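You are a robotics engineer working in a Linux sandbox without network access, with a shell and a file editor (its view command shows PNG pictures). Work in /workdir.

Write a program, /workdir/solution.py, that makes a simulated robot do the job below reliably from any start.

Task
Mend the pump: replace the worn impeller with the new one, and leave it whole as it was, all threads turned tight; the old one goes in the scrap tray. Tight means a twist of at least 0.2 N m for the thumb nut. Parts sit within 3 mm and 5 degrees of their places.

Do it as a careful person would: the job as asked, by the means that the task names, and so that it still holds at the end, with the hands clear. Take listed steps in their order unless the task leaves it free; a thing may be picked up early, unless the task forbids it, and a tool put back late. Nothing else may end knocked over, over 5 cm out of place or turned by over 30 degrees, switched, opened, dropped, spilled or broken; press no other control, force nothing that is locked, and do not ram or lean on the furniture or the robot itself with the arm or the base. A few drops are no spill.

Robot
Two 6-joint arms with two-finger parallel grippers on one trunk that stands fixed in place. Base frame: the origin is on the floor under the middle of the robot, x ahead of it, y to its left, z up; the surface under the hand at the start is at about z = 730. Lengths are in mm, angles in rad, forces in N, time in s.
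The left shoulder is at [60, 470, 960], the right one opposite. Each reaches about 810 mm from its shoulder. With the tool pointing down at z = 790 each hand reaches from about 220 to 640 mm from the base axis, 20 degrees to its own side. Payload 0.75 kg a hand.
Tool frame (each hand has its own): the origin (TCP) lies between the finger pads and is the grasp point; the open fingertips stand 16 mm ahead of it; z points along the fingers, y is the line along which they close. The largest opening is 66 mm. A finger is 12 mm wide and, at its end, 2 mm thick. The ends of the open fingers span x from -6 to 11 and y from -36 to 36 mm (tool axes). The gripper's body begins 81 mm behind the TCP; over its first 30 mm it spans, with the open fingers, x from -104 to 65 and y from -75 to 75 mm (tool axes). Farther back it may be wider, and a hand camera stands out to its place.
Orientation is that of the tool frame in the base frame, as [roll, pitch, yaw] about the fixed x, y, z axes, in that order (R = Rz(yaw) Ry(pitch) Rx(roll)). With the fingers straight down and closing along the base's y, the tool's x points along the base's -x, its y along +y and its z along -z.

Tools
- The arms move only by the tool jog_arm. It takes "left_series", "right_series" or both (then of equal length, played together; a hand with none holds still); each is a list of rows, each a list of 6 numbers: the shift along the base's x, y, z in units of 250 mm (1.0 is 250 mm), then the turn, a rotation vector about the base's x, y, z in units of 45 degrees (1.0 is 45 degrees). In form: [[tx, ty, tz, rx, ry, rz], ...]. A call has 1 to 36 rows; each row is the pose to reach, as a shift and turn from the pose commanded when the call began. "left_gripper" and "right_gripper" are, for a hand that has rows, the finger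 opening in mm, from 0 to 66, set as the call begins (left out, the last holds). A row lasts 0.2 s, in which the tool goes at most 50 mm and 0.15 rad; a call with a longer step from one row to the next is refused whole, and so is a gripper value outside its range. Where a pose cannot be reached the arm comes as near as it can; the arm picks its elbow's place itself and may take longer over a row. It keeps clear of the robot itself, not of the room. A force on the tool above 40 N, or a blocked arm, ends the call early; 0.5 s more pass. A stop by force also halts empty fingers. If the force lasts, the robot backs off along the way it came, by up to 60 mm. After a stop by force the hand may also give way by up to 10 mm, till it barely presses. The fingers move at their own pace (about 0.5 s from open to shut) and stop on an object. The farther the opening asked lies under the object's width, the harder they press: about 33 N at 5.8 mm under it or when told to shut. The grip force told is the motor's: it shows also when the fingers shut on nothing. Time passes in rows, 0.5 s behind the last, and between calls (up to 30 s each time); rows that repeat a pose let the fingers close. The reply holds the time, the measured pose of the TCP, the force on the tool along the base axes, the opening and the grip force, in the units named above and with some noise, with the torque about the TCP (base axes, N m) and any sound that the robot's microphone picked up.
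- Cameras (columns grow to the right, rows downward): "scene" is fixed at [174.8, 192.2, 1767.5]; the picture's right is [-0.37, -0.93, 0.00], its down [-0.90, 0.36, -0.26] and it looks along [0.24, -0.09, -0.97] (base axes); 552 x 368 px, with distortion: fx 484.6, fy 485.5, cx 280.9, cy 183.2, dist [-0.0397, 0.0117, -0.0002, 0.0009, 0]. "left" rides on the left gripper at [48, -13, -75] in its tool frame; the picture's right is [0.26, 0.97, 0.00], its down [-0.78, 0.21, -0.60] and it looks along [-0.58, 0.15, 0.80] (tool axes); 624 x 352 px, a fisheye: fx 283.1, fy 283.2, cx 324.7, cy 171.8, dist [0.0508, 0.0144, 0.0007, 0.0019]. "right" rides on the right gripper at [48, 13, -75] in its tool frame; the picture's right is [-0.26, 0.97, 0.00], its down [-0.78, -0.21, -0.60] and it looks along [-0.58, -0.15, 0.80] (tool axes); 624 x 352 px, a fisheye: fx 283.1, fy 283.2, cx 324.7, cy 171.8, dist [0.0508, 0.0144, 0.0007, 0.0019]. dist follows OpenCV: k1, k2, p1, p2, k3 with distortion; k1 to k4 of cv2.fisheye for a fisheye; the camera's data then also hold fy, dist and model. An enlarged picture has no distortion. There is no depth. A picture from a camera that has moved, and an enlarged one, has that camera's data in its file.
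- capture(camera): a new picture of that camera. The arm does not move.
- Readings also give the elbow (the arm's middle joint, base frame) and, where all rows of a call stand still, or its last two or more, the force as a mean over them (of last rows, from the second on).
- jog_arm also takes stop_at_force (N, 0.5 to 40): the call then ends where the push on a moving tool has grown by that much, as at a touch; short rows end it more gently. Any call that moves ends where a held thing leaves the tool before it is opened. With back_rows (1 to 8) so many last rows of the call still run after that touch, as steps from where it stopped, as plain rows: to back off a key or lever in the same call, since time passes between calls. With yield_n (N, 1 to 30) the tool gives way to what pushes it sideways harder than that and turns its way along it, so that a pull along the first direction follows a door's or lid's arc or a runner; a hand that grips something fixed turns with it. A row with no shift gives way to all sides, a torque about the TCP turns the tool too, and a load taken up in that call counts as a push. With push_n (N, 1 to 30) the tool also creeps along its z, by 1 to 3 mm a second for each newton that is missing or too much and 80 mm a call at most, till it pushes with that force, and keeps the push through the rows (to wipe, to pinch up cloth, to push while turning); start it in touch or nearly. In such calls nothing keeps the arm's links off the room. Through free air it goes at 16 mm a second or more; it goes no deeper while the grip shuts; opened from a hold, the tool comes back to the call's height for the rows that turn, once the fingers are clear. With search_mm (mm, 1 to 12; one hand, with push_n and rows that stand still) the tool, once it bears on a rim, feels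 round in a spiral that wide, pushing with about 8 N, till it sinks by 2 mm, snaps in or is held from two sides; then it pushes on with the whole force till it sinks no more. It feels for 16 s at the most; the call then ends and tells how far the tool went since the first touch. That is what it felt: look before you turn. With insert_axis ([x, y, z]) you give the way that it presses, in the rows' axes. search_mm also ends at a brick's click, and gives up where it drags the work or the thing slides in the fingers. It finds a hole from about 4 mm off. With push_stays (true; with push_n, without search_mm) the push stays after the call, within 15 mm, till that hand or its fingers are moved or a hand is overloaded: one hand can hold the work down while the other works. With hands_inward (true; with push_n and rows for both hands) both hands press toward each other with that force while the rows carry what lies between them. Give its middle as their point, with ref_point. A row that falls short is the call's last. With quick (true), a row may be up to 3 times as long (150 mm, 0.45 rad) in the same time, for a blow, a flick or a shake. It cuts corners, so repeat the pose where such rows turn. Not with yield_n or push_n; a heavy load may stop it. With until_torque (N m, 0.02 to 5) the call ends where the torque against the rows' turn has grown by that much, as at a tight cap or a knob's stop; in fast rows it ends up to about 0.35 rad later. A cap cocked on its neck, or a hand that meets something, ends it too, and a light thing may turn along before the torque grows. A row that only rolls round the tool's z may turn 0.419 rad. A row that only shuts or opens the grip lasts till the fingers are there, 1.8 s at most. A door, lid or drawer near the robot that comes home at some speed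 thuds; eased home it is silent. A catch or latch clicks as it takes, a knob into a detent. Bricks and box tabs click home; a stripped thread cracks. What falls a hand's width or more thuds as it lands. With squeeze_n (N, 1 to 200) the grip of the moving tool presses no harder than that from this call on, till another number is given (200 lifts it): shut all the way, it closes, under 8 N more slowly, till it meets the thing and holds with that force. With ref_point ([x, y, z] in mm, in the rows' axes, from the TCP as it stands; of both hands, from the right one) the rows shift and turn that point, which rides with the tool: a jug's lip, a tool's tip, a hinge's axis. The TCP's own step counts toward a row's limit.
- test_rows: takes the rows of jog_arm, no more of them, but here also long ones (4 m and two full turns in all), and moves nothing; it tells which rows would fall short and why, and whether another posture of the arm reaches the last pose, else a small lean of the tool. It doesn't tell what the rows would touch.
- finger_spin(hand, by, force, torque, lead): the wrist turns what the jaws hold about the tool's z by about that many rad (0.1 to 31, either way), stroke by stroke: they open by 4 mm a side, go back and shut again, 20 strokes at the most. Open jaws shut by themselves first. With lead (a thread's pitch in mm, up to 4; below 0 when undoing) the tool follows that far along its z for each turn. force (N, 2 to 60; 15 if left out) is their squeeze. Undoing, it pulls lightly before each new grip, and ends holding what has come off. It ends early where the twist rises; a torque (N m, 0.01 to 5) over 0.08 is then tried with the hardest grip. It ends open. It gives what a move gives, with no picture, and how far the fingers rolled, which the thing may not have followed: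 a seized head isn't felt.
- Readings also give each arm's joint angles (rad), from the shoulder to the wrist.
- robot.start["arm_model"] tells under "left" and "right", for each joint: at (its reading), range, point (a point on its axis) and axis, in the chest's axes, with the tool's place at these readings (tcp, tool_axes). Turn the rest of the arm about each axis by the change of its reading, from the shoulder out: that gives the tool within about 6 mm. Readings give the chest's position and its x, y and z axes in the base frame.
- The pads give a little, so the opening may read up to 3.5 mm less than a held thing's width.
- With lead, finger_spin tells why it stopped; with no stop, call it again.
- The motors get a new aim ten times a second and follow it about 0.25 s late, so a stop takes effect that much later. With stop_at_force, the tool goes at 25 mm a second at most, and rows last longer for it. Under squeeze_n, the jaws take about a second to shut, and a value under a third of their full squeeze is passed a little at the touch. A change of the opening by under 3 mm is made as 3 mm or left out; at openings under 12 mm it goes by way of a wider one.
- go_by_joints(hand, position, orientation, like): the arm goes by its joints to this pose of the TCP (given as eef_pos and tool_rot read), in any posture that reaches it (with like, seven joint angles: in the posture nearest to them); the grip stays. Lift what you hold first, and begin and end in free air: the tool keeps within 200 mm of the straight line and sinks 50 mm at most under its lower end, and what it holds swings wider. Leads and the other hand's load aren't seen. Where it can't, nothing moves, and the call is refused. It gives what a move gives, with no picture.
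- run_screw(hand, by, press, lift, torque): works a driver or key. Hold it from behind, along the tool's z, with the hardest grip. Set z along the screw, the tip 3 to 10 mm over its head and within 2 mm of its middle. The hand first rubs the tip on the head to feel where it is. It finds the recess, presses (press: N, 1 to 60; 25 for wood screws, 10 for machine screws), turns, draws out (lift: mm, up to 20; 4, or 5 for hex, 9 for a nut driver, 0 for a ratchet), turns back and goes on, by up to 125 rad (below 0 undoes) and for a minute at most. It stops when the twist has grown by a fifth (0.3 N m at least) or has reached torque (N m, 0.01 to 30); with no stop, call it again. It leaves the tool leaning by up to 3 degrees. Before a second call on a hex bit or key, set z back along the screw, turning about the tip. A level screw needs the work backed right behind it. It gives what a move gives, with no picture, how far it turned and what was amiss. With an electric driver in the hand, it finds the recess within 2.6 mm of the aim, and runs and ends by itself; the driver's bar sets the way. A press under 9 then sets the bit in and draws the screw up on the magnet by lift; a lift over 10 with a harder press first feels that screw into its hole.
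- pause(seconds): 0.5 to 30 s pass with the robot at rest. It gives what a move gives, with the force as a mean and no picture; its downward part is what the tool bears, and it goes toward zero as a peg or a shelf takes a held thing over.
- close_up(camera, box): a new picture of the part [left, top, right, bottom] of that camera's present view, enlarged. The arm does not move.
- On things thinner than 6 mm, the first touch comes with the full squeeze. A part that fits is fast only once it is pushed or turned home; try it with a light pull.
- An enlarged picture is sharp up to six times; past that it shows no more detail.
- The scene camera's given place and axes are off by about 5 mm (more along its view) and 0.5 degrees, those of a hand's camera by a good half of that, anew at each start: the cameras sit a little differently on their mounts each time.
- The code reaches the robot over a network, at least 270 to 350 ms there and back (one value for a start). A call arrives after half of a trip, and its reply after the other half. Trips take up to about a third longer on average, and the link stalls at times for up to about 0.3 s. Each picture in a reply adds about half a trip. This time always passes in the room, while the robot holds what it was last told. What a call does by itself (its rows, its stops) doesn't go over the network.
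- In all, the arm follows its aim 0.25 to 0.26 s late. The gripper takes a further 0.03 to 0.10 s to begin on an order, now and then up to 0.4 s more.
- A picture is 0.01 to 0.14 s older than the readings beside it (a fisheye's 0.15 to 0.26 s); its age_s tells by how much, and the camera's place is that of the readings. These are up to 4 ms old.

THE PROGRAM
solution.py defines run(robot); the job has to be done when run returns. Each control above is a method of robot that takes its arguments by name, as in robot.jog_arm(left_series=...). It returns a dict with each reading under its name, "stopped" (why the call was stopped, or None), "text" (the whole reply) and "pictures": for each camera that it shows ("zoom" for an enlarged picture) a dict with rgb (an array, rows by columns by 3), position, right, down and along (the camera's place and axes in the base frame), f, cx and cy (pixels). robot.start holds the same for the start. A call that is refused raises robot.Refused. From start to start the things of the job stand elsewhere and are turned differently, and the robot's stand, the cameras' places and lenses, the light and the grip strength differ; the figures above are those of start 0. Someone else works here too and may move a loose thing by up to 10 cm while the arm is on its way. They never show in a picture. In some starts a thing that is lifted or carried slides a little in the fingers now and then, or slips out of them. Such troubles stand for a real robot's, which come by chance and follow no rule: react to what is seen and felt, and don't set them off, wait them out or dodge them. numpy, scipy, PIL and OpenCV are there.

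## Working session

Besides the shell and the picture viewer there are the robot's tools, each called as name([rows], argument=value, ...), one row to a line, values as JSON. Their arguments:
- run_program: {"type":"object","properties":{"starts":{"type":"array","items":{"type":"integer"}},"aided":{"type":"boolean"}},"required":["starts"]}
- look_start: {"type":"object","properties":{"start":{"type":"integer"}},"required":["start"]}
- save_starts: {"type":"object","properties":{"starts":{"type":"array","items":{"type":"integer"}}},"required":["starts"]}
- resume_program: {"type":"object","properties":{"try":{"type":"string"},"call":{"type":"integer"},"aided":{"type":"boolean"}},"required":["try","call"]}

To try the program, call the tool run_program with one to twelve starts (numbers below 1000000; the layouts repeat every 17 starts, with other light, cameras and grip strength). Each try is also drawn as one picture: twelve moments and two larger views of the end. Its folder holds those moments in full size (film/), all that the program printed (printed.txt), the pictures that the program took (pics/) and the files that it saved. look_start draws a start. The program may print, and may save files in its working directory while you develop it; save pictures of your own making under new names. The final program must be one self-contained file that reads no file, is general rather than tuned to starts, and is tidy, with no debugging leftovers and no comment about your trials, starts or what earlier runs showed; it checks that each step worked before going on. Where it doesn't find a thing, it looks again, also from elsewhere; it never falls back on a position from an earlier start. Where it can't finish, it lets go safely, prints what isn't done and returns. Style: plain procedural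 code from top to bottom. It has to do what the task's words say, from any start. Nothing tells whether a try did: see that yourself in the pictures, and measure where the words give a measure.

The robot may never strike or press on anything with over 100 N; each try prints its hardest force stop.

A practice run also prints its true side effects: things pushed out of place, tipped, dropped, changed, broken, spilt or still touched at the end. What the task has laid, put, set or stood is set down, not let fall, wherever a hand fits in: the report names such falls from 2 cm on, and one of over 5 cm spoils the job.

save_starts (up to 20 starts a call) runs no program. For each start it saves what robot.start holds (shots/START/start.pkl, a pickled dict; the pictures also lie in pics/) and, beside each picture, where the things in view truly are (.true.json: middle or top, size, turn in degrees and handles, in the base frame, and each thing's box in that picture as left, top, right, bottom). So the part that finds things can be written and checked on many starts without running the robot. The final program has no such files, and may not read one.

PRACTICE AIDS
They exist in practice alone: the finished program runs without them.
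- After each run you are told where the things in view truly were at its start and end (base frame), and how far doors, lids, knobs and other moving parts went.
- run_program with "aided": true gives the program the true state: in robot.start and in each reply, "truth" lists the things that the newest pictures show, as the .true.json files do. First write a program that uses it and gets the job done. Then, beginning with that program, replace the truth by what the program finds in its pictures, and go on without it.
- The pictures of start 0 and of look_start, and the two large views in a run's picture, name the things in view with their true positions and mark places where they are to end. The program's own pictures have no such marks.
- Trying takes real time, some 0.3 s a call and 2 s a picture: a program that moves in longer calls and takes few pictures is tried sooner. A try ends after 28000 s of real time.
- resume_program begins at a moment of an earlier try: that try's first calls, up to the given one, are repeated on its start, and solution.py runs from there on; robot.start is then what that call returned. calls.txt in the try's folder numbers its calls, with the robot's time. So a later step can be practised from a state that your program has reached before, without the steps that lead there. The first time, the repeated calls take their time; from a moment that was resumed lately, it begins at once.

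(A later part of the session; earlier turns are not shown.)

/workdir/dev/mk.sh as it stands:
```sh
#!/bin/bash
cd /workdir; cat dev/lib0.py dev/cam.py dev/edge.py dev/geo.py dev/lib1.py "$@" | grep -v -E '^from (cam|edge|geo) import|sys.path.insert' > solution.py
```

```bash
cd /workdir; cat src/p6_looking.py src/p7_handling.py
```

```text
# ---------------------------------------------------------------- looking and calibrating

FREE = (40, 40, 40, 0.2, 0.2, 0.2)
STANDING = (20, 20, 1.5, 0.002, 0.002, 0.1)
FROM_AFAR = (20, 20, 5, 0.005, 0.005, 0.2)
IN_HAND = (1.5, 1.5, 1.5, 0.01, 0.01, 0.03)
TRAVEL_HEIGHT = BOARD_TOP + 182


def hand_view(arm, picture):
    """The view of a picture of the arm's camera; its given place also tells the joints' newest readings."""
    tool = make_pose(-arm.camera_shift) @ given_pose(picture) @ inverse(arm.given_mount)
    arm.joints = backward(arm, tool, arm.joints)
    fingers = make_fingers(arm.width)
    fingers.pose = tool_pose(arm)
    if arm.held:
        arm.held.pose = fingers.pose @ arm.grasp
    return make_view(picture, fingers.pose @ arm.mount, [fingers])


def look(arm):
    return hand_view(arm, arm.robot.capture(camera=arm.side)["pictures"][arm.side])


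def enlarge(robot, camera, view, thing, margin):
    """An enlarged picture of the thing and of margin mm round it."""
    middle = carried(thing.pose, thing.face * UP)
    limits = np.array(view.image.shape[1::-1])
    half = view.focal[0] * (1.3 * thing.radius + margin) / length(middle - view.pose[:3, 3])
    size = int(np.clip(2 * half, 70, limits.min()))
    corner = np.clip(project(view, middle) - size / 2, 0, limits - size).astype(int).tolist()
    return robot.close_up(camera=camera, box=corner + [edge + size for edge in corner])["pictures"]["zoom"]


def look_closely(arm, thing, margin):
    if thing.radius > 30:
        return look(arm)
    lens = make_view(arm.lens, tool_pose(arm) @ arm.mount)
    return hand_view(arm, enlarge(arm.robot, arm.side, lens, thing, margin))


def scene_view(picture):
    return make_view(picture, given_pose(picture))


def best_fit(view, bench, thing, poses, spread, enough=0.8):
    """The best of the fits that begin at these poses."""
    best = Record(share=0.0, count=0)
    for pose in poses:
        result = fit(view, Record(**{**vars(thing), "pose": pose}), [bench.ground, *others(bench, thing)], spread)
        if result.share > best.share:
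            best = result
        if best.share > enough:
            break
    return best


def is_found(result):
    return result.share > 0.5 and result.count > 25


def stand(bench, thing, pose):
    """Notes that the thing stands upright at the pose; of its two like headings, the nearer to its last."""
    last = heading_of(thing.pose)
    pose = upright(pose[:3, 3], last + wrapped(2 * (heading_of(pose) - last)) / 2)
    if thing.name == "pump":
        put_pump(bench, pose)
    else:
        thing.pose = pose


def candidates(view, bench, thing, centre, radius):
    """Poses on the board, within radius of centre, where the view looks like the thing."""
    masked = Record(**{**vars(view), "hiding": view.hiding + others(bench, thing)})
    trial = Record(**{**vars(thing), "pose": upright([*centre[:2], BOARD_TOP])})
    return look_alikes(masked, trial, bench.ground, radius, np.arange(thing.headings) * np.pi / thing.headings)[:3]


def rest(arm):
    """Takes the hand up and aside, out of the way of the other arm and of the scene camera."""
    here = tool_pose(arm)
    if here[2, 3] < TRAVEL_HEIGHT:
        move(arm, raised(here, TRAVEL_HEIGHT - here[2, 3]), 25)
    move(arm, hand_pose(arm.points[1] + [270, arm.sign * 130, 50], arm.sign * 0.45), 45)


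def find_from_afar(bench, thing):
    """Looks for the thing all over the table with the scene camera, first coarsely and then enlarged."""
    view = scene_view(bench.robot.capture(camera="scene")["pictures"]["scene"])
    for pose in candidates(view, bench, thing, [430, 50], 420):
        trial = Record(**{**vars(thing), "pose": pose})
        close = scene_view(enlarge(bench.robot, "scene", view, trial, 25))
        turns = (0, 0.13, -0.13, np.pi / 2) if thing.headings > 1 else (0,)
        result = best_fit(close, bench, thing, [pose @ upright([0, 0, 0], turn) for turn in turns], FROM_AFAR)
        if is_found(result):
            trial.pose = thing.pose = make_pose() if thing.pose is None else thing.pose
            stand(bench, thing, raised(result.pose, BOARD_TOP - result.pose[2, 3]))
            return True
    return False


def solve_calibration(arm, bench, sightings, mount, mount_spread):
    """Finds the joints' offsets, the arm's shift and the camera's mount that explain the sightings of the pump."""
    spread = np.r_[np.full(6, 0.05), np.full(3, 15.0), mount_spread]

    def misses(guess):
        arm.offsets, arm.shift, arm.mount = guess[:6], guess[6:9], nudged(mount, guess[9:])
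        rows = [guess / spread]
        for joints, seen, covariance in sightings:
            noise = np.linalg.cholesky(covariance + np.diag([0.2] * 3 + [0.0015] * 3) ** 2)
            miss = difference(tool_pose(arm, joints) @ arm.mount @ seen, bench.pump.pose)
            rows.append(np.linalg.solve(noise, miss))
        return np.concatenate(rows)

    misses(least_squares(misses, np.zeros(15), x_scale=spread, loss="soft_l1", f_scale=2.0).x)


def sight_pump(view, bench):
    """Fits the pump to a view whose direction may still be off by several degrees."""
    whole, eye = assembly(bench), view.pose[:3, 3]
    result = best_fit(view, bench, whole, [whole.pose], FREE)
    if result.share > 0.75:
        return result
    poses = [whole.pose]
    for pose in look_alikes(view, whole, bench.ground, 60, heading_of(whole.pose) + np.array([0, 0.08, -0.08]))[:4]:
        expected, seen = (unit(place[:3, 3] + whole.face * UP - eye) for place in (whole.pose, pose))
        swing = make_pose(eye, rotation(np.cross(expected, seen))) @ make_pose(-eye)
        poses += [swing @ make_pose(whole.pose[:3, 3], pose[:3, :3]), pose]
    return best_fit(view, bench, whole, poses, FREE, 0.75)


def stations(arm, bench):
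    """Hand poses from which the camera sees the pump in several different ways."""
    centre = bench.pump.pose[:3, 3]
    outward = bearing(arm, centre)
    beyond = length((centre - arm.points[1])[:2]) - 600
    poses = []
    for back, height, turn, lean in [(90, 250, 0, 0.1), (40, 200, 1.3, 0), (40, 200, -1.3, 0), (140, 190, 0, 0.4),
                                     (50, 190, 0.5, 0), (60, 220, -0.5, 0), (100, 230, 0.8, 0.2)]:
        if beyond > 0:
            back, turn, lean = back + beyond, 0.4 * turn, lean + 0.1 + beyond / 500
        pose = hand_pose(centre + [*circle(-back, 1, outward)[0], height], outward + turn)
        poses.append(leant(arm, pose, lean))
    return poses


def calibrate(arm, bench):
    """Looks at the pump from several poses, and at the fingers, to learn where the hand truly is."""
    sightings, brightest = [], 0
    for pose in stations(arm, bench):
        move(arm, pose, opening=66)
        view = look(arm)
        brightest = np.maximum(brightest, view.image)
        result = sight_pump(view, bench)
        if result.share > 0.55 and result.count > 100:
            sightings.append((arm.joints, inverse(view.pose) @ result.pose, result.covariance))
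            solve_calibration(arm, bench, sightings, arm.given_mount, [2.5] * 3 + [0.005] * 3)
        if len(sightings) == 4:
            break
    view.image, view.pose = brightest, arm.given_mount
    fingers = max((fit(view, Record(solids=None, pose=make_pose(depth * UP)), [], [4] * 3 + [0.005] * 3, 20, finger_edges)
                   for depth in (0, -3, 3, -6, 6)), key=lambda result: result.share)
    if len(sightings) < 2 or fingers.share < 0.75:
        raise RuntimeError("the %s hand's camera could not be calibrated" % arm.side)
    solve_calibration(arm, bench, sightings, inverse(fingers.pose) @ arm.given_mount, [0.25] * 3 + [0.003] * 3)
    arm.calibrated = True


# ---------------------------------------------------------------- taking and putting

PINCH_AHEAD = 11.0
HOVER = 42.0
HAND_BODY = [box((-104, 65), (-75, 75), (-300, -81)), box((25, 78), (-38, 38), (-300, -62))]


def pinch_pose(point, heading, lean):
    """The tool's pose at which the ends of the fingers are on either side of the point."""
    return hand_pose(point, heading, lean) @ make_pose(-PINCH_AHEAD * UP)


def lean_for(arm, point):
    """The lean with which the hand works easily at the point."""
    return needed_lean(arm, hand_pose(point + 22 * UP, 0), EASY_REACH)


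def clearance(pose, opening, obstacles):
    """How far the hand at this pose stays from the obstacles' points."""
    local = carried(inverse(pose), obstacles)
    return min((local @ solid.planes[:, :3].T + solid.planes[:, 3]).max(1).min()
               for solid in HAND_BODY + make_fingers(opening).solids)


def grip_pose(arm, bench, part, pose, lean):
    """How to hold the part when it has this pose: with the heading that leaves the hand most room."""
    point = carried(pose, part.pinch * UP)
    outward = bearing(arm, point)
    if part.seated or pose[2, 3] > BOARD_TOP + 50:
        return pinch_pose(point, outward, lean)
    obstacles = np.vstack([top_points(other) for other in others(bench, part)])

    def merit(turn):
        grip = pinch_pose(point, outward + turn, lean)
        room = min(clearance(grip, part.width + 14, obstacles), 15)
        return room - 3 * abs(turn) - 200 * needed_lean(arm, grip, EASY_REACH + 3)

    return pinch_pose(point, outward + max(np.arange(-2.2, 2.21, 0.2), key=merit), lean)


def travel(arm, bench, goal, opening=None):
    """Moves up, over and down to the goal, high enough to clear the pump where the way leads near it."""
    here = tool_pose(arm)
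    line = np.linspace(here[:2, 3], goal[:2, 3], 20)
    if length(line[-1] - line[0]) > 12:
        height = max(here[2, 3], goal[2, 3], BOARD_TOP + 72)
        if length(line - bench.pump.pose[:2, 3]).min() < 215:
            height = max(height, TRAVEL_HEIGHT)
        if height > here[2, 3] + 8:
            move(arm, raised(here, height - here[2, 3]), 25)
        if height > goal[2, 3] + 8:
            move(arm, raised(goal, height - goal[2, 3]), opening=opening)
    move(arm, goal, opening=opening)


def sight(arm, bench, thing):
    """Fits the thing, or the pump if it sits on that, where it is thought to be. Tells whether it is there."""
    thing = assembly(bench) if thing.seated or thing is bench.pump else thing
    result = best_fit(look_closely(arm, thing, 10), bench, thing, [thing.pose], STANDING)
    if is_found(result):
        stand(bench, thing, result.pose)
    return is_found(result)


def search(arm, bench, thing):
    """Looks for a thing that is not where it was: from here, from farther off, then with the scene camera."""
    thing = assembly(bench) if thing.seated or thing is bench.pump else thing
    centre = thing.pose[:3, 3]
    for turn in (None, 0, 1.0, -1.0):
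        if turn is not None:
            heading = bearing(arm, centre) + turn
            travel(arm, bench, hand_pose([*(centre[:2] - circle(70, 1, heading)[0]), TRAVEL_HEIGHT + 20], heading))
        view = look(arm)
        result = best_fit(view, bench, thing, candidates(view, bench, thing, centre, 140), FROM_AFAR)
        if is_found(result):
            stand(bench, thing, raised(result.pose, BOARD_TOP - result.pose[2, 3]))
            return
    rest(arm)
    if not find_from_afar(bench, thing):
        raise RuntimeError("the %s is not to be found" % thing.name)


def approach(arm, bench, thing, goal_of, height, opening=None):
    """Brings the hand to height over a goal that goes with the thing, and follows the thing if it was moved."""
    for _ in range(6):
        goal = goal_of()
        travel(arm, bench, raised(goal, height), opening)
        if not sight(arm, bench, thing):
            search(arm, bench, thing)
        elif length((goal_of() - goal)[:2, 3]) < 8:
            return goal_of()
    raise RuntimeError("the %s could not be approached" % thing.name)


def holds(arm, part):
    return abs(arm.width + 0.8 - part.width) < 2.5 and arm.squeeze > 10


def pick(arm, bench, part, lean):
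    """Grips the part, with the hand leant at least by lean, and lifts it off what it stands on."""
    def grip():
        return grip_pose(arm, bench, part, part.pose, max(lean, lean_for(arm, carried(part.pose, part.pinch * UP))))

    goal = approach(arm, bench, part, grip, HOVER, 66)
    opening = min(part.width + 13, 66)
    move(arm, raised(goal, 16), 20, opening)
    move(arm, goal, 6)
    settle(arm, goal)
    set_fingers(arm, 0)
    if not holds(arm, part):
        set_fingers(arm, opening)
        raise RuntimeError("the fingers missed the %s" % part.name)
    arm.held, arm.grasp = part, inverse(tool_pose(arm)) @ part.pose
    arm.grasp[1, 3] = 0
    check_grasp(arm, bench)
    rise = part.entry - part.seat[2, 3] + 5 if part.seated else 8
    here, part.seated = tool_pose(arm), False
    move(arm, raised(here, rise), 5, free=False)


def check_grasp(arm, bench):
    """Measures how the held part lies between the fingers."""
    part = arm.held
    view = look_closely(arm, part, 6)
    result = best_fit(view, bench, part, [part.pose], IN_HAND)
    return result


def release(arm, opening):
    """Opens the fingers and draws them up clear of the part."""
    arm.held = None
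    set_fingers(arm, opening)
    here = tool_pose(arm)
    move(arm, raised(here, 12), 6, free=False)
    move(arm, raised(here, HOVER), 20, 66)


def set_down(arm, goal):
    """Lowers the held part till it rests, about at the tool's pose goal, and lets it go."""
    part = arm.held
    move(arm, raised(goal, 10), 20)
    for depth in (2, 4, 6, 8):
        move(arm, raised(goal, -depth), 4, free=False)
        if tool_pose(arm)[2, 3] > goal[2, 3] - depth + 1.5:
            break
    part.pose = upright([*part.pose[:2, 3], (goal @ arm.grasp)[2, 3]], heading_of(part.pose))
    release(arm, min(part.width + 13, 66))


def putting_pose(arm, bench, position):
    """The tool's pose at which the held part stands at the position."""
    part = arm.held
    if part.headings > 1:
        return upright(position, heading_of(bench.pump.pose)) @ inverse(arm.grasp)
    hand = grip_pose(arm, bench, part, upright(position), np.arcsin(-arm.grasp[0, 2]))
    return upright(position, heading_of(hand @ arm.grasp)) @ inverse(arm.grasp)


def free_spot(bench, part, wish, arms):
    """A place on the board, near the wished one in the pump's frame, that is clear and in reach of the arms."""
    grid = np.stack(np.meshgrid(np.arange(-175 + part.radius, 136 - part.radius, 5.0), np.arange(-310, 311, 5.0), [0]), -1)
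    spots = carried(bench.pump.pose, grid.reshape(-1, 3))
    foot = top_points(Record(solids=part.solids, pose=upright([0, 0, 0], heading_of(bench.pump.pose))))
    obstacles = cKDTree(np.vstack([top_points(other) for other in others(bench, part)])[:, :2])
    room = obstacles.query(spots[:, None, :2] + foot[ConvexHull(foot[:, :2]).vertices, :2])[0].min(1)
    cost = (length(spots - carried(bench.pump.pose, [*wish, 0])) + 20 * np.clip(30 - room, 0, None)
            + 20 * np.clip(145 - length(spots - bench.pump.pose[:3, 3]), 0, None))
    for other in others(bench, part):
        cost += 1000 * (length(spots - other.pose[:3, 3]) < other.radius)
    for arm in arms:
        cost += 10 * np.clip(length((spots - arm.points[1] - arm.shift)[:, :2]) - EASY_REACH + 15, 0, None)
    return spots[cost.argmin()]


def park(arm, bench, part, wish, arms):
    """Takes the part and stands it on a free place of the board."""
    spot = free_spot(bench, part, wish, arms)
    if not arm.held:
        pick(arm, bench, part, lean_for(arm, spot + part.pinch * UP))
    goal = putting_pose(arm, bench, spot)
    travel(arm, bench, raised(goal, 30))
    check_grasp(arm, bench)
    set_down(arm, goal)
    if not sight(arm, bench, part):
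        print("the %s was not seen where it was put down" % part.name)


def scrap(arm, bench):
    """Lays the worn impeller in the middle of the tray."""
    if not arm.held:
        pick(arm, bench, bench.worn, lean_for(arm, carried(bench.tray.pose, 25 * UP)))
    set_down(arm, approach(arm, bench, bench.tray, lambda: putting_pose(arm, bench, carried(bench.tray.pose, 4 * UP)), 60))
    if not sight(arm, bench, bench.worn):
        print("the worn impeller was not seen in the tray")


# ---------------------------------------------------------------- fitting parts

def seating_pose(arm, bench):
    """The tool's pose at which the held part is on its seat."""
    part = arm.held
    seat = bench.pump.pose @ part.seat
    if part.headings == 1:
        hand = hand_pose(seat[:3, 3], bearing(arm, seat[:3, 3]), np.arcsin(-arm.grasp[0, 2]))
        seat = upright(seat[:3, 3], heading_of(hand @ arm.grasp))
    return seat @ inverse(arm.grasp)


def feel_for_hole(arm, goal, radius, twist):
    """Slides the part, which bears on a rim, round a widening spiral about the goal."""
    path = []
    for share in np.linspace(0.15, 1, 27):
        angle = 5 * np.pi * share
        path.append(joints_for(arm, nudged(goal, [*circle(radius * share, 1, angle)[0], 0, 0, 0, twist * np.sin(1.7 * angle)]), arm.joints))
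    follow(arm, path)


def insert(arm, bench):
    """Lowers the held part over its shaft or studs down to its seat."""
    part = arm.held
    depth = part.entry - part.seat[2, 3]
    approach(arm, bench, bench.pump, lambda: seating_pose(arm, bench), depth + 14)
    check_grasp(arm, bench)
    goal = seating_pose(arm, bench)
    move(arm, raised(goal, depth + 4), 4)
    settle(arm, raised(goal, depth + 4), 0.35)
    move(arm, raised(goal, depth - 5), 1.5, free=False)
    for radius in (2.0, 3.5, None):
        if tool_pose(arm)[2, 3] < goal[2, 3] + depth - 2.5:
            break
        if radius is None:
            raise RuntimeError("the %s did not go on" % part.name)
        feel_for_hole(arm, raised(goal, depth - 5), radius, 0.012 * (part.headings > 1))
    goal[:2, 3] = tool_pose(arm)[:2, 3]
    for height in (*np.arange(depth - 14, 2, -10), -2.5):
        move(arm, raised(goal, height), 2.5, free=False)
        if tool_pose(arm)[2, 3] > goal[2, 3] + max(height + 2, 0) + 2.5:
            raise RuntimeError("the %s stuck on its way down" % part.name)


def install(arm, bench, part):
    if not arm.held:
        pick(arm, bench, part, lean_for(arm, carried(bench.pump.pose @ part.seat, (part.pinch + 10) * UP)))
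    insert(arm, bench)
    part.seated = True
    release(arm, min(part.width + 9, 66))
    put_pump(bench, bench.pump.pose)
    sight(arm, bench, bench.pump)


# ---------------------------------------------------------------- thumb nuts

NUT_OPEN, NUT_LIGHT = 32, 22


def reach_nut(arm, bench, nut):
    """Puts the open fingers round the nut, so that they cover its rim from its seat to the top of its thread."""
    def grip():
        point = carried(bench.pump.pose, [*nut.seat[:2, 3], 118.5])
        return pinch_pose(point, bearing(arm, point), lean_for(arm, point))

    goal = approach(arm, bench, nut, grip, HOVER, 66)
    move(arm, raised(goal, 22), 20, NUT_OPEN)
    move(arm, goal, 6)
    settle(arm, goal)
    return goal


def stroke(arm, way, opening):
    """Turns the hand back with open fingers, grips, and turns the nut; way is 1 to undo and -1 to tighten."""
    roll(arm, -way * ROLL_LIMIT, NUT_OPEN, 2)
    roll(arm, way * ROLL_LIMIT, opening, 3)


def undo(arm, bench, nut):
    goal = reach_nut(arm, bench, nut)
    for count in range(8):
        stroke(arm, 1, NUT_LIGHT if count else 0)
    roll(arm, joints_for(arm, goal)[5], NUT_OPEN, 2)
    nut.seat[2, 3] += THREAD_LENGTH
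    put_pump(bench, bench.pump.pose)
    move(arm, raised(goal, 22), 8, free=False)


def tighten(arm, bench, nut):
    goal = reach_nut(arm, bench, nut)
    for count in range(9):
        stroke(arm, -1, NUT_LIGHT)
    roll(arm, joints_for(arm, goal)[5], NUT_OPEN, 2)
    nut.seat[2, 3] -= THREAD_LENGTH
    put_pump(bench, bench.pump.pose)
    move(arm, raised(goal, 22), 8, free=False)
```

```bash
cd /workdir; cat dev2/mk.sh dev2/wrap.py dev2/x7.py dev2/off.py dev2/ov.py
```

```text
#!/bin/bash
cd /workdir; cat src/p*.py dev2/wrap.py "$@" > solution.py; python3 -c "import ast;ast.parse(open('/workdir/solution.py').read())"


# ================================================================ DEV ONLY
import pickle, time, traceback, os, copy
np.set_printoptions(precision=2, suppress=True, linewidth=170)
LOG, FITS = [], []
DEV = Record(n=0, t=0, fits=0, draw=False, last=None, bench=None)
D6 = np.array([1, 1, 1, 57.3, 57.3, 57.3])


class Proxy:
    def __init__(s, robot):
        s.r = robot; s.start = robot.start; s.Refused = robot.Refused
        s.note('start', {}, robot.start)
    def note(s, name, kw, r):
        DEV.t = r.get('t', DEV.t); DEV.last = r
        d = {k: v for k, v in r.items() if k not in ('pictures',)}
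        d['pictures'] = {c: {k: v for k, v in p.items() if k != 'rgb'} for c, p in r.get('pictures', {}).items()}
        for p in r.get('pictures', {}).values(): p['n'] = DEV.n
        LOG.append(dict(n=DEV.n, name=name, kw=kw, r=d))
        if r.get('stopped'): say('STOP', r['stopped'])
        for line in r.get('text', '').split('\n'):
            if name != 'start' and any(w in line for w in ('sound', 'reach', 'heard', 'slip', 'slid', 'left the')): say('TEXT', line)
    def __getattr__(s, name):
        if name.startswith('__'): raise AttributeError(name)
        f = getattr(s.r, name)
        def g(**kw):
            r = f(**kw); DEV.n += 1; s.note(name, kw, r); return r
        return g


def say(*a):
    with open('dev.txt', 'a') as f: print('[%d %.0fs]' % (DEV.n, DEV.t), *a, file=f)


def tr(name):
    name = name.split()[-1] if 'impeller' not in name else name
    return [(*t['centre'], t['yaw'], t['tilt']) for t in DEV.last.get('truth', []) if 'centre' in t and t['name'].endswith(name)]


def p6(T):
    return '(%.1f %.1f %.1f | h %.1f tilt %.1f %.1f)' % (*T[:3, 3], np.degrees(heading_of(T) if T[2, 2] > 0 else np.arctan2(-T[1, 0], -T[0, 0])), *np.degrees(T[:2, 2]))


_make_view = make_view
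def make_view(picture, *a, **k):
    v = _make_view(picture, *a, **k); v.n = picture.get('n', 0); return v


_fit = fit
def fit(view, thing, others, spread, reach=12, find_edges=visible_edges):
    r = _fit(view, thing, others, spread, reach, find_edges); DEV.fits += 1
    name = getattr(thing, 'name', 'fingers')
    say('  fit', DEV.fits, name, 'share %.2f n %d' % (r.share, r.count), p6(r.pose), 'moved', difference(r.pose, thing.pose) * D6, tr(name) or '')
    b = DEV.bench
    if b is not None and name != 'fingers':
        FITS.append(dict(k=DEV.fits, n=view.n, name=name, pose=thing.pose.copy(), spread=spread, reach=reach, view=view.pose.copy(), result=r, truth=tr(name),
                         fingers=[(f.pose.copy()) for f in view.hiding if f.name == 'fingers'], widths=(b.left.width, b.right.width), held=[a.held and a.held.name for a in (b.left, b.right)],
                         state={t.name: (None if t.pose is None else t.pose.copy(), t.seated, getattr(t, 'seat', np.eye(4)).copy()) for t in [b.pump, b.tray, *b.parts]}))
    return r


def _st(arm): return 'F %s T %s w %.1f %.0f' % (arm.force, arm.torque, arm.width, arm.squeeze)
_move, _settle, _roll, _feel, _setf, _cal, _mb = move, settle, roll, feel_for_hole, set_fingers, calibrate, make_bench
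def make_bench(robot):
    DEV.bench = _mb(robot); return DEV.bench
def move(arm, goal, *a, **k):
    r = _move(arm, goal, *a, **k)
    say('    move', arm.side, p6(goal), 'off', -difference(goal, tool_pose(arm)) * D6, _st(arm))
    return r
def settle(arm, goal, *a, **k):
    n = DEV.n; r = _settle(arm, goal, *a, **k)
    say('    settle', DEV.n - n, 'off', -difference(goal, tool_pose(arm)) * D6, 'trim', arm.trim * 1e3)
    return r
def roll(arm, end, opening, pause):
    r = _roll(arm, end, opening, pause); say('    roll %.3f at %.3f' % (end, arm.joints[5]), opening, tool_pose(arm)[:3, 3] - DEV.bench.pump.pose[:3, 3], _st(arm)); return r
def feel_for_hole(arm, goal, *a):
    r = _feel(arm, goal, *a); say('    FEEL', a, 'off', -difference(goal, tool_pose(arm)) * D6, _st(arm)); return r
def set_fingers(arm, opening, *a):
    r = _setf(arm, opening, *a); say('    fingers', opening, _st(arm)); return r
def calibrate(arm, bench):
    _cal(arm, bench); say('calib', arm.side, np.degrees(arm.offsets), arm.shift, difference(arm.mount, arm.given_mount) * D6)


def _traced(name):
    f = globals()[name]
    def g(*a, **k):
        say(name.upper(), *[getattr(x, 'name', None) or x.side for x in a if hasattr(x, 'name') or hasattr(x, 'side')])
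        try: return f(*a, **k)
        except RuntimeError as e:
            if not hasattr(e, 'told'): say('TROUBLE in', name, e); e.told = 1
            raise
    globals()[name] = g
for _n in ('pick', 'park', 'scrap', 'insert', 'install', 'undo', 'tighten', 'search', 'set_down', 'check_grasp', 'find_from_afar', 'rest', 'recover'):
    if _n in globals(): _traced(_n)


def checkpoint(tag, bench):
    keep = bench.robot
    for a in (bench, bench.left, bench.right): a.robot = None
    pickle.dump((DEV.n, bench), open('state_%s.pkl' % tag, 'wb'))
    for a in (bench, bench.left, bench.right): a.robot = keep
    say('CHECKPOINT', tag, 'call', DEV.n)


def restore(path, robot):
    DEV.n, bench = pickle.load(open(path, 'rb'))
    for a in (bench, bench.left, bench.right): a.robot = robot
    DEV.bench = bench
    return bench


def dev_main(main):
    def run(robot):
        try: main(Proxy(robot))
        except Exception:
            say(traceback.format_exc()); print(traceback.format_exc()[-400:])
        finally: pickle.dump(LOG, open('log.pkl', 'wb')); pickle.dump(FITS, open('fits.pkl', 'wb'))
    return run

def main(robot):
    bench = make_bench(robot); left, right = bench.left, bench.right
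    for arm in (right, left): anchor(arm); rest(arm)
    for thing in (assembly(bench), bench.tray, bench.new):
        if not find_from_afar(bench, thing): raise RuntimeError('no ' + thing.name)
    calibrate(left, bench); checkpoint('cal', bench)
    for nut, wish in zip(bench.nuts, [(-70, 180), (0, 180)]):
        undo(left, bench, nut); park(left, bench, nut, wish, [left])
    checkpoint('nuts', bench)
    for part, wish in ((bench.strainer, (-80, 305)), (bench.cover, (50, 305)), (bench.cap, (70, 180))):
        park(left, bench, part, wish, [left])
    checkpoint('open', bench)
    def easy(thing): return lean_for(left, carried(thing.pose, 20 * UP)) == 0
    if easy(bench.tray): scrap(left, bench)
    else:
        park(left, bench, bench.worn, (-130, -100), [left, right]); rest(left)
        calibrate(right, bench); scrap(right, bench)
    if not easy(bench.new):
        if not right.calibrated: rest(left); calibrate(right, bench)
        park(right, bench, bench.new, (-130, -100), [left, right])
    if right.calibrated: rest(right)
    checkpoint('swapped', bench)
    for part in (bench.new, bench.cap, bench.cover, bench.strainer):
        install(left, bench, part)
    checkpoint('closed', bench)
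    for nut in bench.nuts:
        install(left, bench, nut); checkpoint(nut.name.split()[0], bench); tighten(left, bench, nut)
    rest(left)
run = dev_main(main)
# offline helpers: load pictures of a run as views
import glob,pickle,json,os,sys
exec(''.join(open(f).read() for f in sorted(glob.glob('/workdir/src/p*.py'))))
np.set_printoptions(precision=2,suppress=True,linewidth=170)
def load_run(run):
    L=pickle.load(open(run+'/log.pkl','rb'))
    files=sorted(glob.glob(run+'/pics/*.png'),key=lambda f:int(os.path.basename(f).split('_')[0]))
    files=[f for f in files if not os.path.basename(f).startswith('000')]
    P=[l for l in L[1:] if l['r']['pictures']]
    assert len(P)==len(files),(len(P),len(files))
    out={}; w={}
    for l in L:
        for s in('left','right'):
            if s+'_grip_width' in l['r']: w[s]=l['r'][s+'_grip_width']
        l['w']=dict(w)
    for l,f in zip(P,files):
        p=dict(list(l['r']['pictures'].values())[0]); p['file']=f; p['w']=l['w']; p['n']=l['n']; p['camera']=l['kw']['camera']; p['truth']=l['r'].get('truth')
        out[int(os.path.basename(f).split('_')[0])]=p
    return out
def rgb(p):
    p=dict(p); p['rgb']=cv2.imread(p['file'])[:,:,::-1].copy(); return p
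def arm_view(arm,p):
    p=rgb(p); arm.width=p['w'][arm.side]
    tool=make_pose(-arm.camera_shift)@given_pose(p)@inverse(arm.given_mount)
    arm.joints=joints_for(arm,tool)
    return hand_view(arm,p)
def rectify(view,centre,half,px=8,tick=5):
    s=np.arange(-half*px,half*px+1)/px
    g=np.stack([*np.meshgrid(-s,-s)[::-1],np.zeros((len(s),)*2)],-1)+centre
    im=np.clip(255*(np.clip(sample(view.image,project(view,g)),0,255)/255)**0.7,0,255).astype(np.uint8)[:,:,::-1].copy()
    for k in range(-(half//tick)*tick,half+1,tick):
        c=int((k+half)*px); m=int(half*px)
        cv2.line(im,(c,m-4),(c,m+4),(0,0,255) if k%(2*tick)==0 else (255,0,0),1); cv2.line(im,(m-4,c),(m+4,c),(0,0,255) if k%(2*tick)==0 else (255,0,0),1)
    return im
def circ(view,centre,r0,dr=1.2):
    """fit a level circle at centre height: returns centre shift and radius"""
    c=np.array(centre,float); r=r0
    for it in range(3):
        d=np.c_[circle(1,120),np.zeros(120)]; o=np.arange(-dr,dr+1e-6,dr/30)
        pts=c+d[:,None]*(r+o)[None,:,None]
        uv=project(view,pts); pr=sample(view.image,uv); s=length(pr[:,2:]-pr[:,:-2]); k=s.argmax(1); e=o[1:-1][k]; w=np.minimum(s.max(1),np.percentile(s.max(1),60))*in_picture(view,uv[:,30])*(k>0)*(k<len(o)-3)
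        w=w*np.isinf(cast(view.hiding,view.pose[:3,3],unit(pts[:,30]-view.pose[:3,3]))[0])
        A=np.c_[d[:,:2],np.ones(120)]; x=np.zeros(3)
        for sc in (1,.5,.25,.12,.12):
            ww=w/(1+((e-A@x)/sc)**2)**2; x=np.linalg.solve(A.T@(A*ww[:,None])+1e-6*np.eye(3),A.T@(ww*e))
        c[:2]+=x[:2]; r+=x[2]
    return np.r_[c[:2]-np.array(centre)[:2],r,np.mean((np.abs(e-A@x)<.15)&(w>0))]
def grid(ims,cols,out='/workdir/v.png'):
    H=max(i.shape[0] for i in ims); W=max(i.shape[1] for i in ims)
    o=np.zeros((H*((len(ims)+cols-1)//cols),W*cols,3),np.uint8)
    for k,i in enumerate(ims): o[k//cols*H:k//cols*H+i.shape[0],k%cols*W:k%cols*W+i.shape[1]]=i
    cv2.imwrite(out,o)
class _R:
    start=pickle.load(open('/workdir/shots/0/start.pkl','rb'))
_runs={}
def records(run):
    if run not in _runs: _runs[run]=({p['n']:p for p in load_run(run).values()},pickle.load(open(run+'/fits.pkl','rb')))
    return _runs[run][1]
def rebuild(run,f):
    records(run); p=rgb(_runs[run][0][f['n']]); b=make_bench(_R)
    for t in [b.pump,b.tray,*b.parts]:
        t.pose,t.seated,seat=f['state'][t.name]
        if hasattr(t,'seat'): t.seat=seat
    hid=[]
    for T in f['fingers']:
        g=make_fingers(f['widths'][p['camera']=='right']); g.pose=T; hid.append(g)
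    v=make_view(p,f['view'],hid); v.camera=p['camera']; v.file=p['file']
    t=assembly(b) if f['name']=='pump' else [t for t in [b.tray,*b.parts] if t.name==f['name']][0]
    return v,b,Record(**{**vars(t),'pose':f['pose']})
def overlay(view,thing,oth,k=None,crop=True,label=''):
    k=k or (2 if view.grain==1 else 1)
    im=cv2.resize((255*(np.clip(view.image,0,255)/255)**.75).astype(np.uint8),None,fx=k,fy=k,interpolation=cv2.INTER_CUBIC)
    e=visible_edges(view,thing,oth)
    if len(e.points):
        uv=project(view,carried(thing.pose,e.points)); tg,w=match_edges(view,uv,e,2)
        for u,t,n,ww in zip(uv,tg,e.normals,w):
            good=ww>0 and abs((t-u)@n)<view.grain
            cv2.circle(im,tuple(np.round(((u+.5)*k-.5)*16).astype(int).tolist()),24,(0,255,0) if good else (255,0,0),-1,cv2.LINE_AA,4)
        if crop:
            lo=np.maximum(uv.min(0)*k-30,0).astype(int); hi=(uv.max(0)*k+30).astype(int); im=im[lo[1]:hi[1],lo[0]:hi[0]]
            s=460/max(im.shape[:2]); im=cv2.resize(im,None,fx=s,fy=s,interpolation=cv2.INTER_AREA if s<1 else cv2.INTER_CUBIC)
    im=im[:,:,::-1].copy(); cv2.putText(im,label,(3,14),cv2.FONT_HERSHEY_SIMPLEX,.45,(0,255,255),1); return im
def refit(run,f,draw=False,spread=None):
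    v,b,t=rebuild(run,f); oth=[b.ground,*others(b,t)]
    r=best_fit(v,b,t,[t.pose],spread or f['spread'])
    r.moved=difference(r.pose,t.pose)*[1,1,1,57.3,57.3,57.3] if hasattr(r,'pose') else np.zeros(6)
    if draw: r.im=overlay(v,Record(**{**vars(t),'pose':getattr(r,'pose',t.pose)}),oth,label='%s #%d %.2f n%d'%(run[5:],f['k'],r.share,r.count))
    return r
exec(open('/workdir/dev2/off.py').read())
# usage: ov.py run:k,k run:k ...
ims=[]
for a in sys.argv[1:]:
    run,ks=a.split(':'); run='runs/'+run
    for k in ks.split(','):
        f=[f for f in records(run) if f['k']==int(k)][0]; r=refit(run,f,True); ims.append(r.im); print(run,k,f['name'],'%.2f'%r.share,r.count,r.moved)
grid(ims,4)
```

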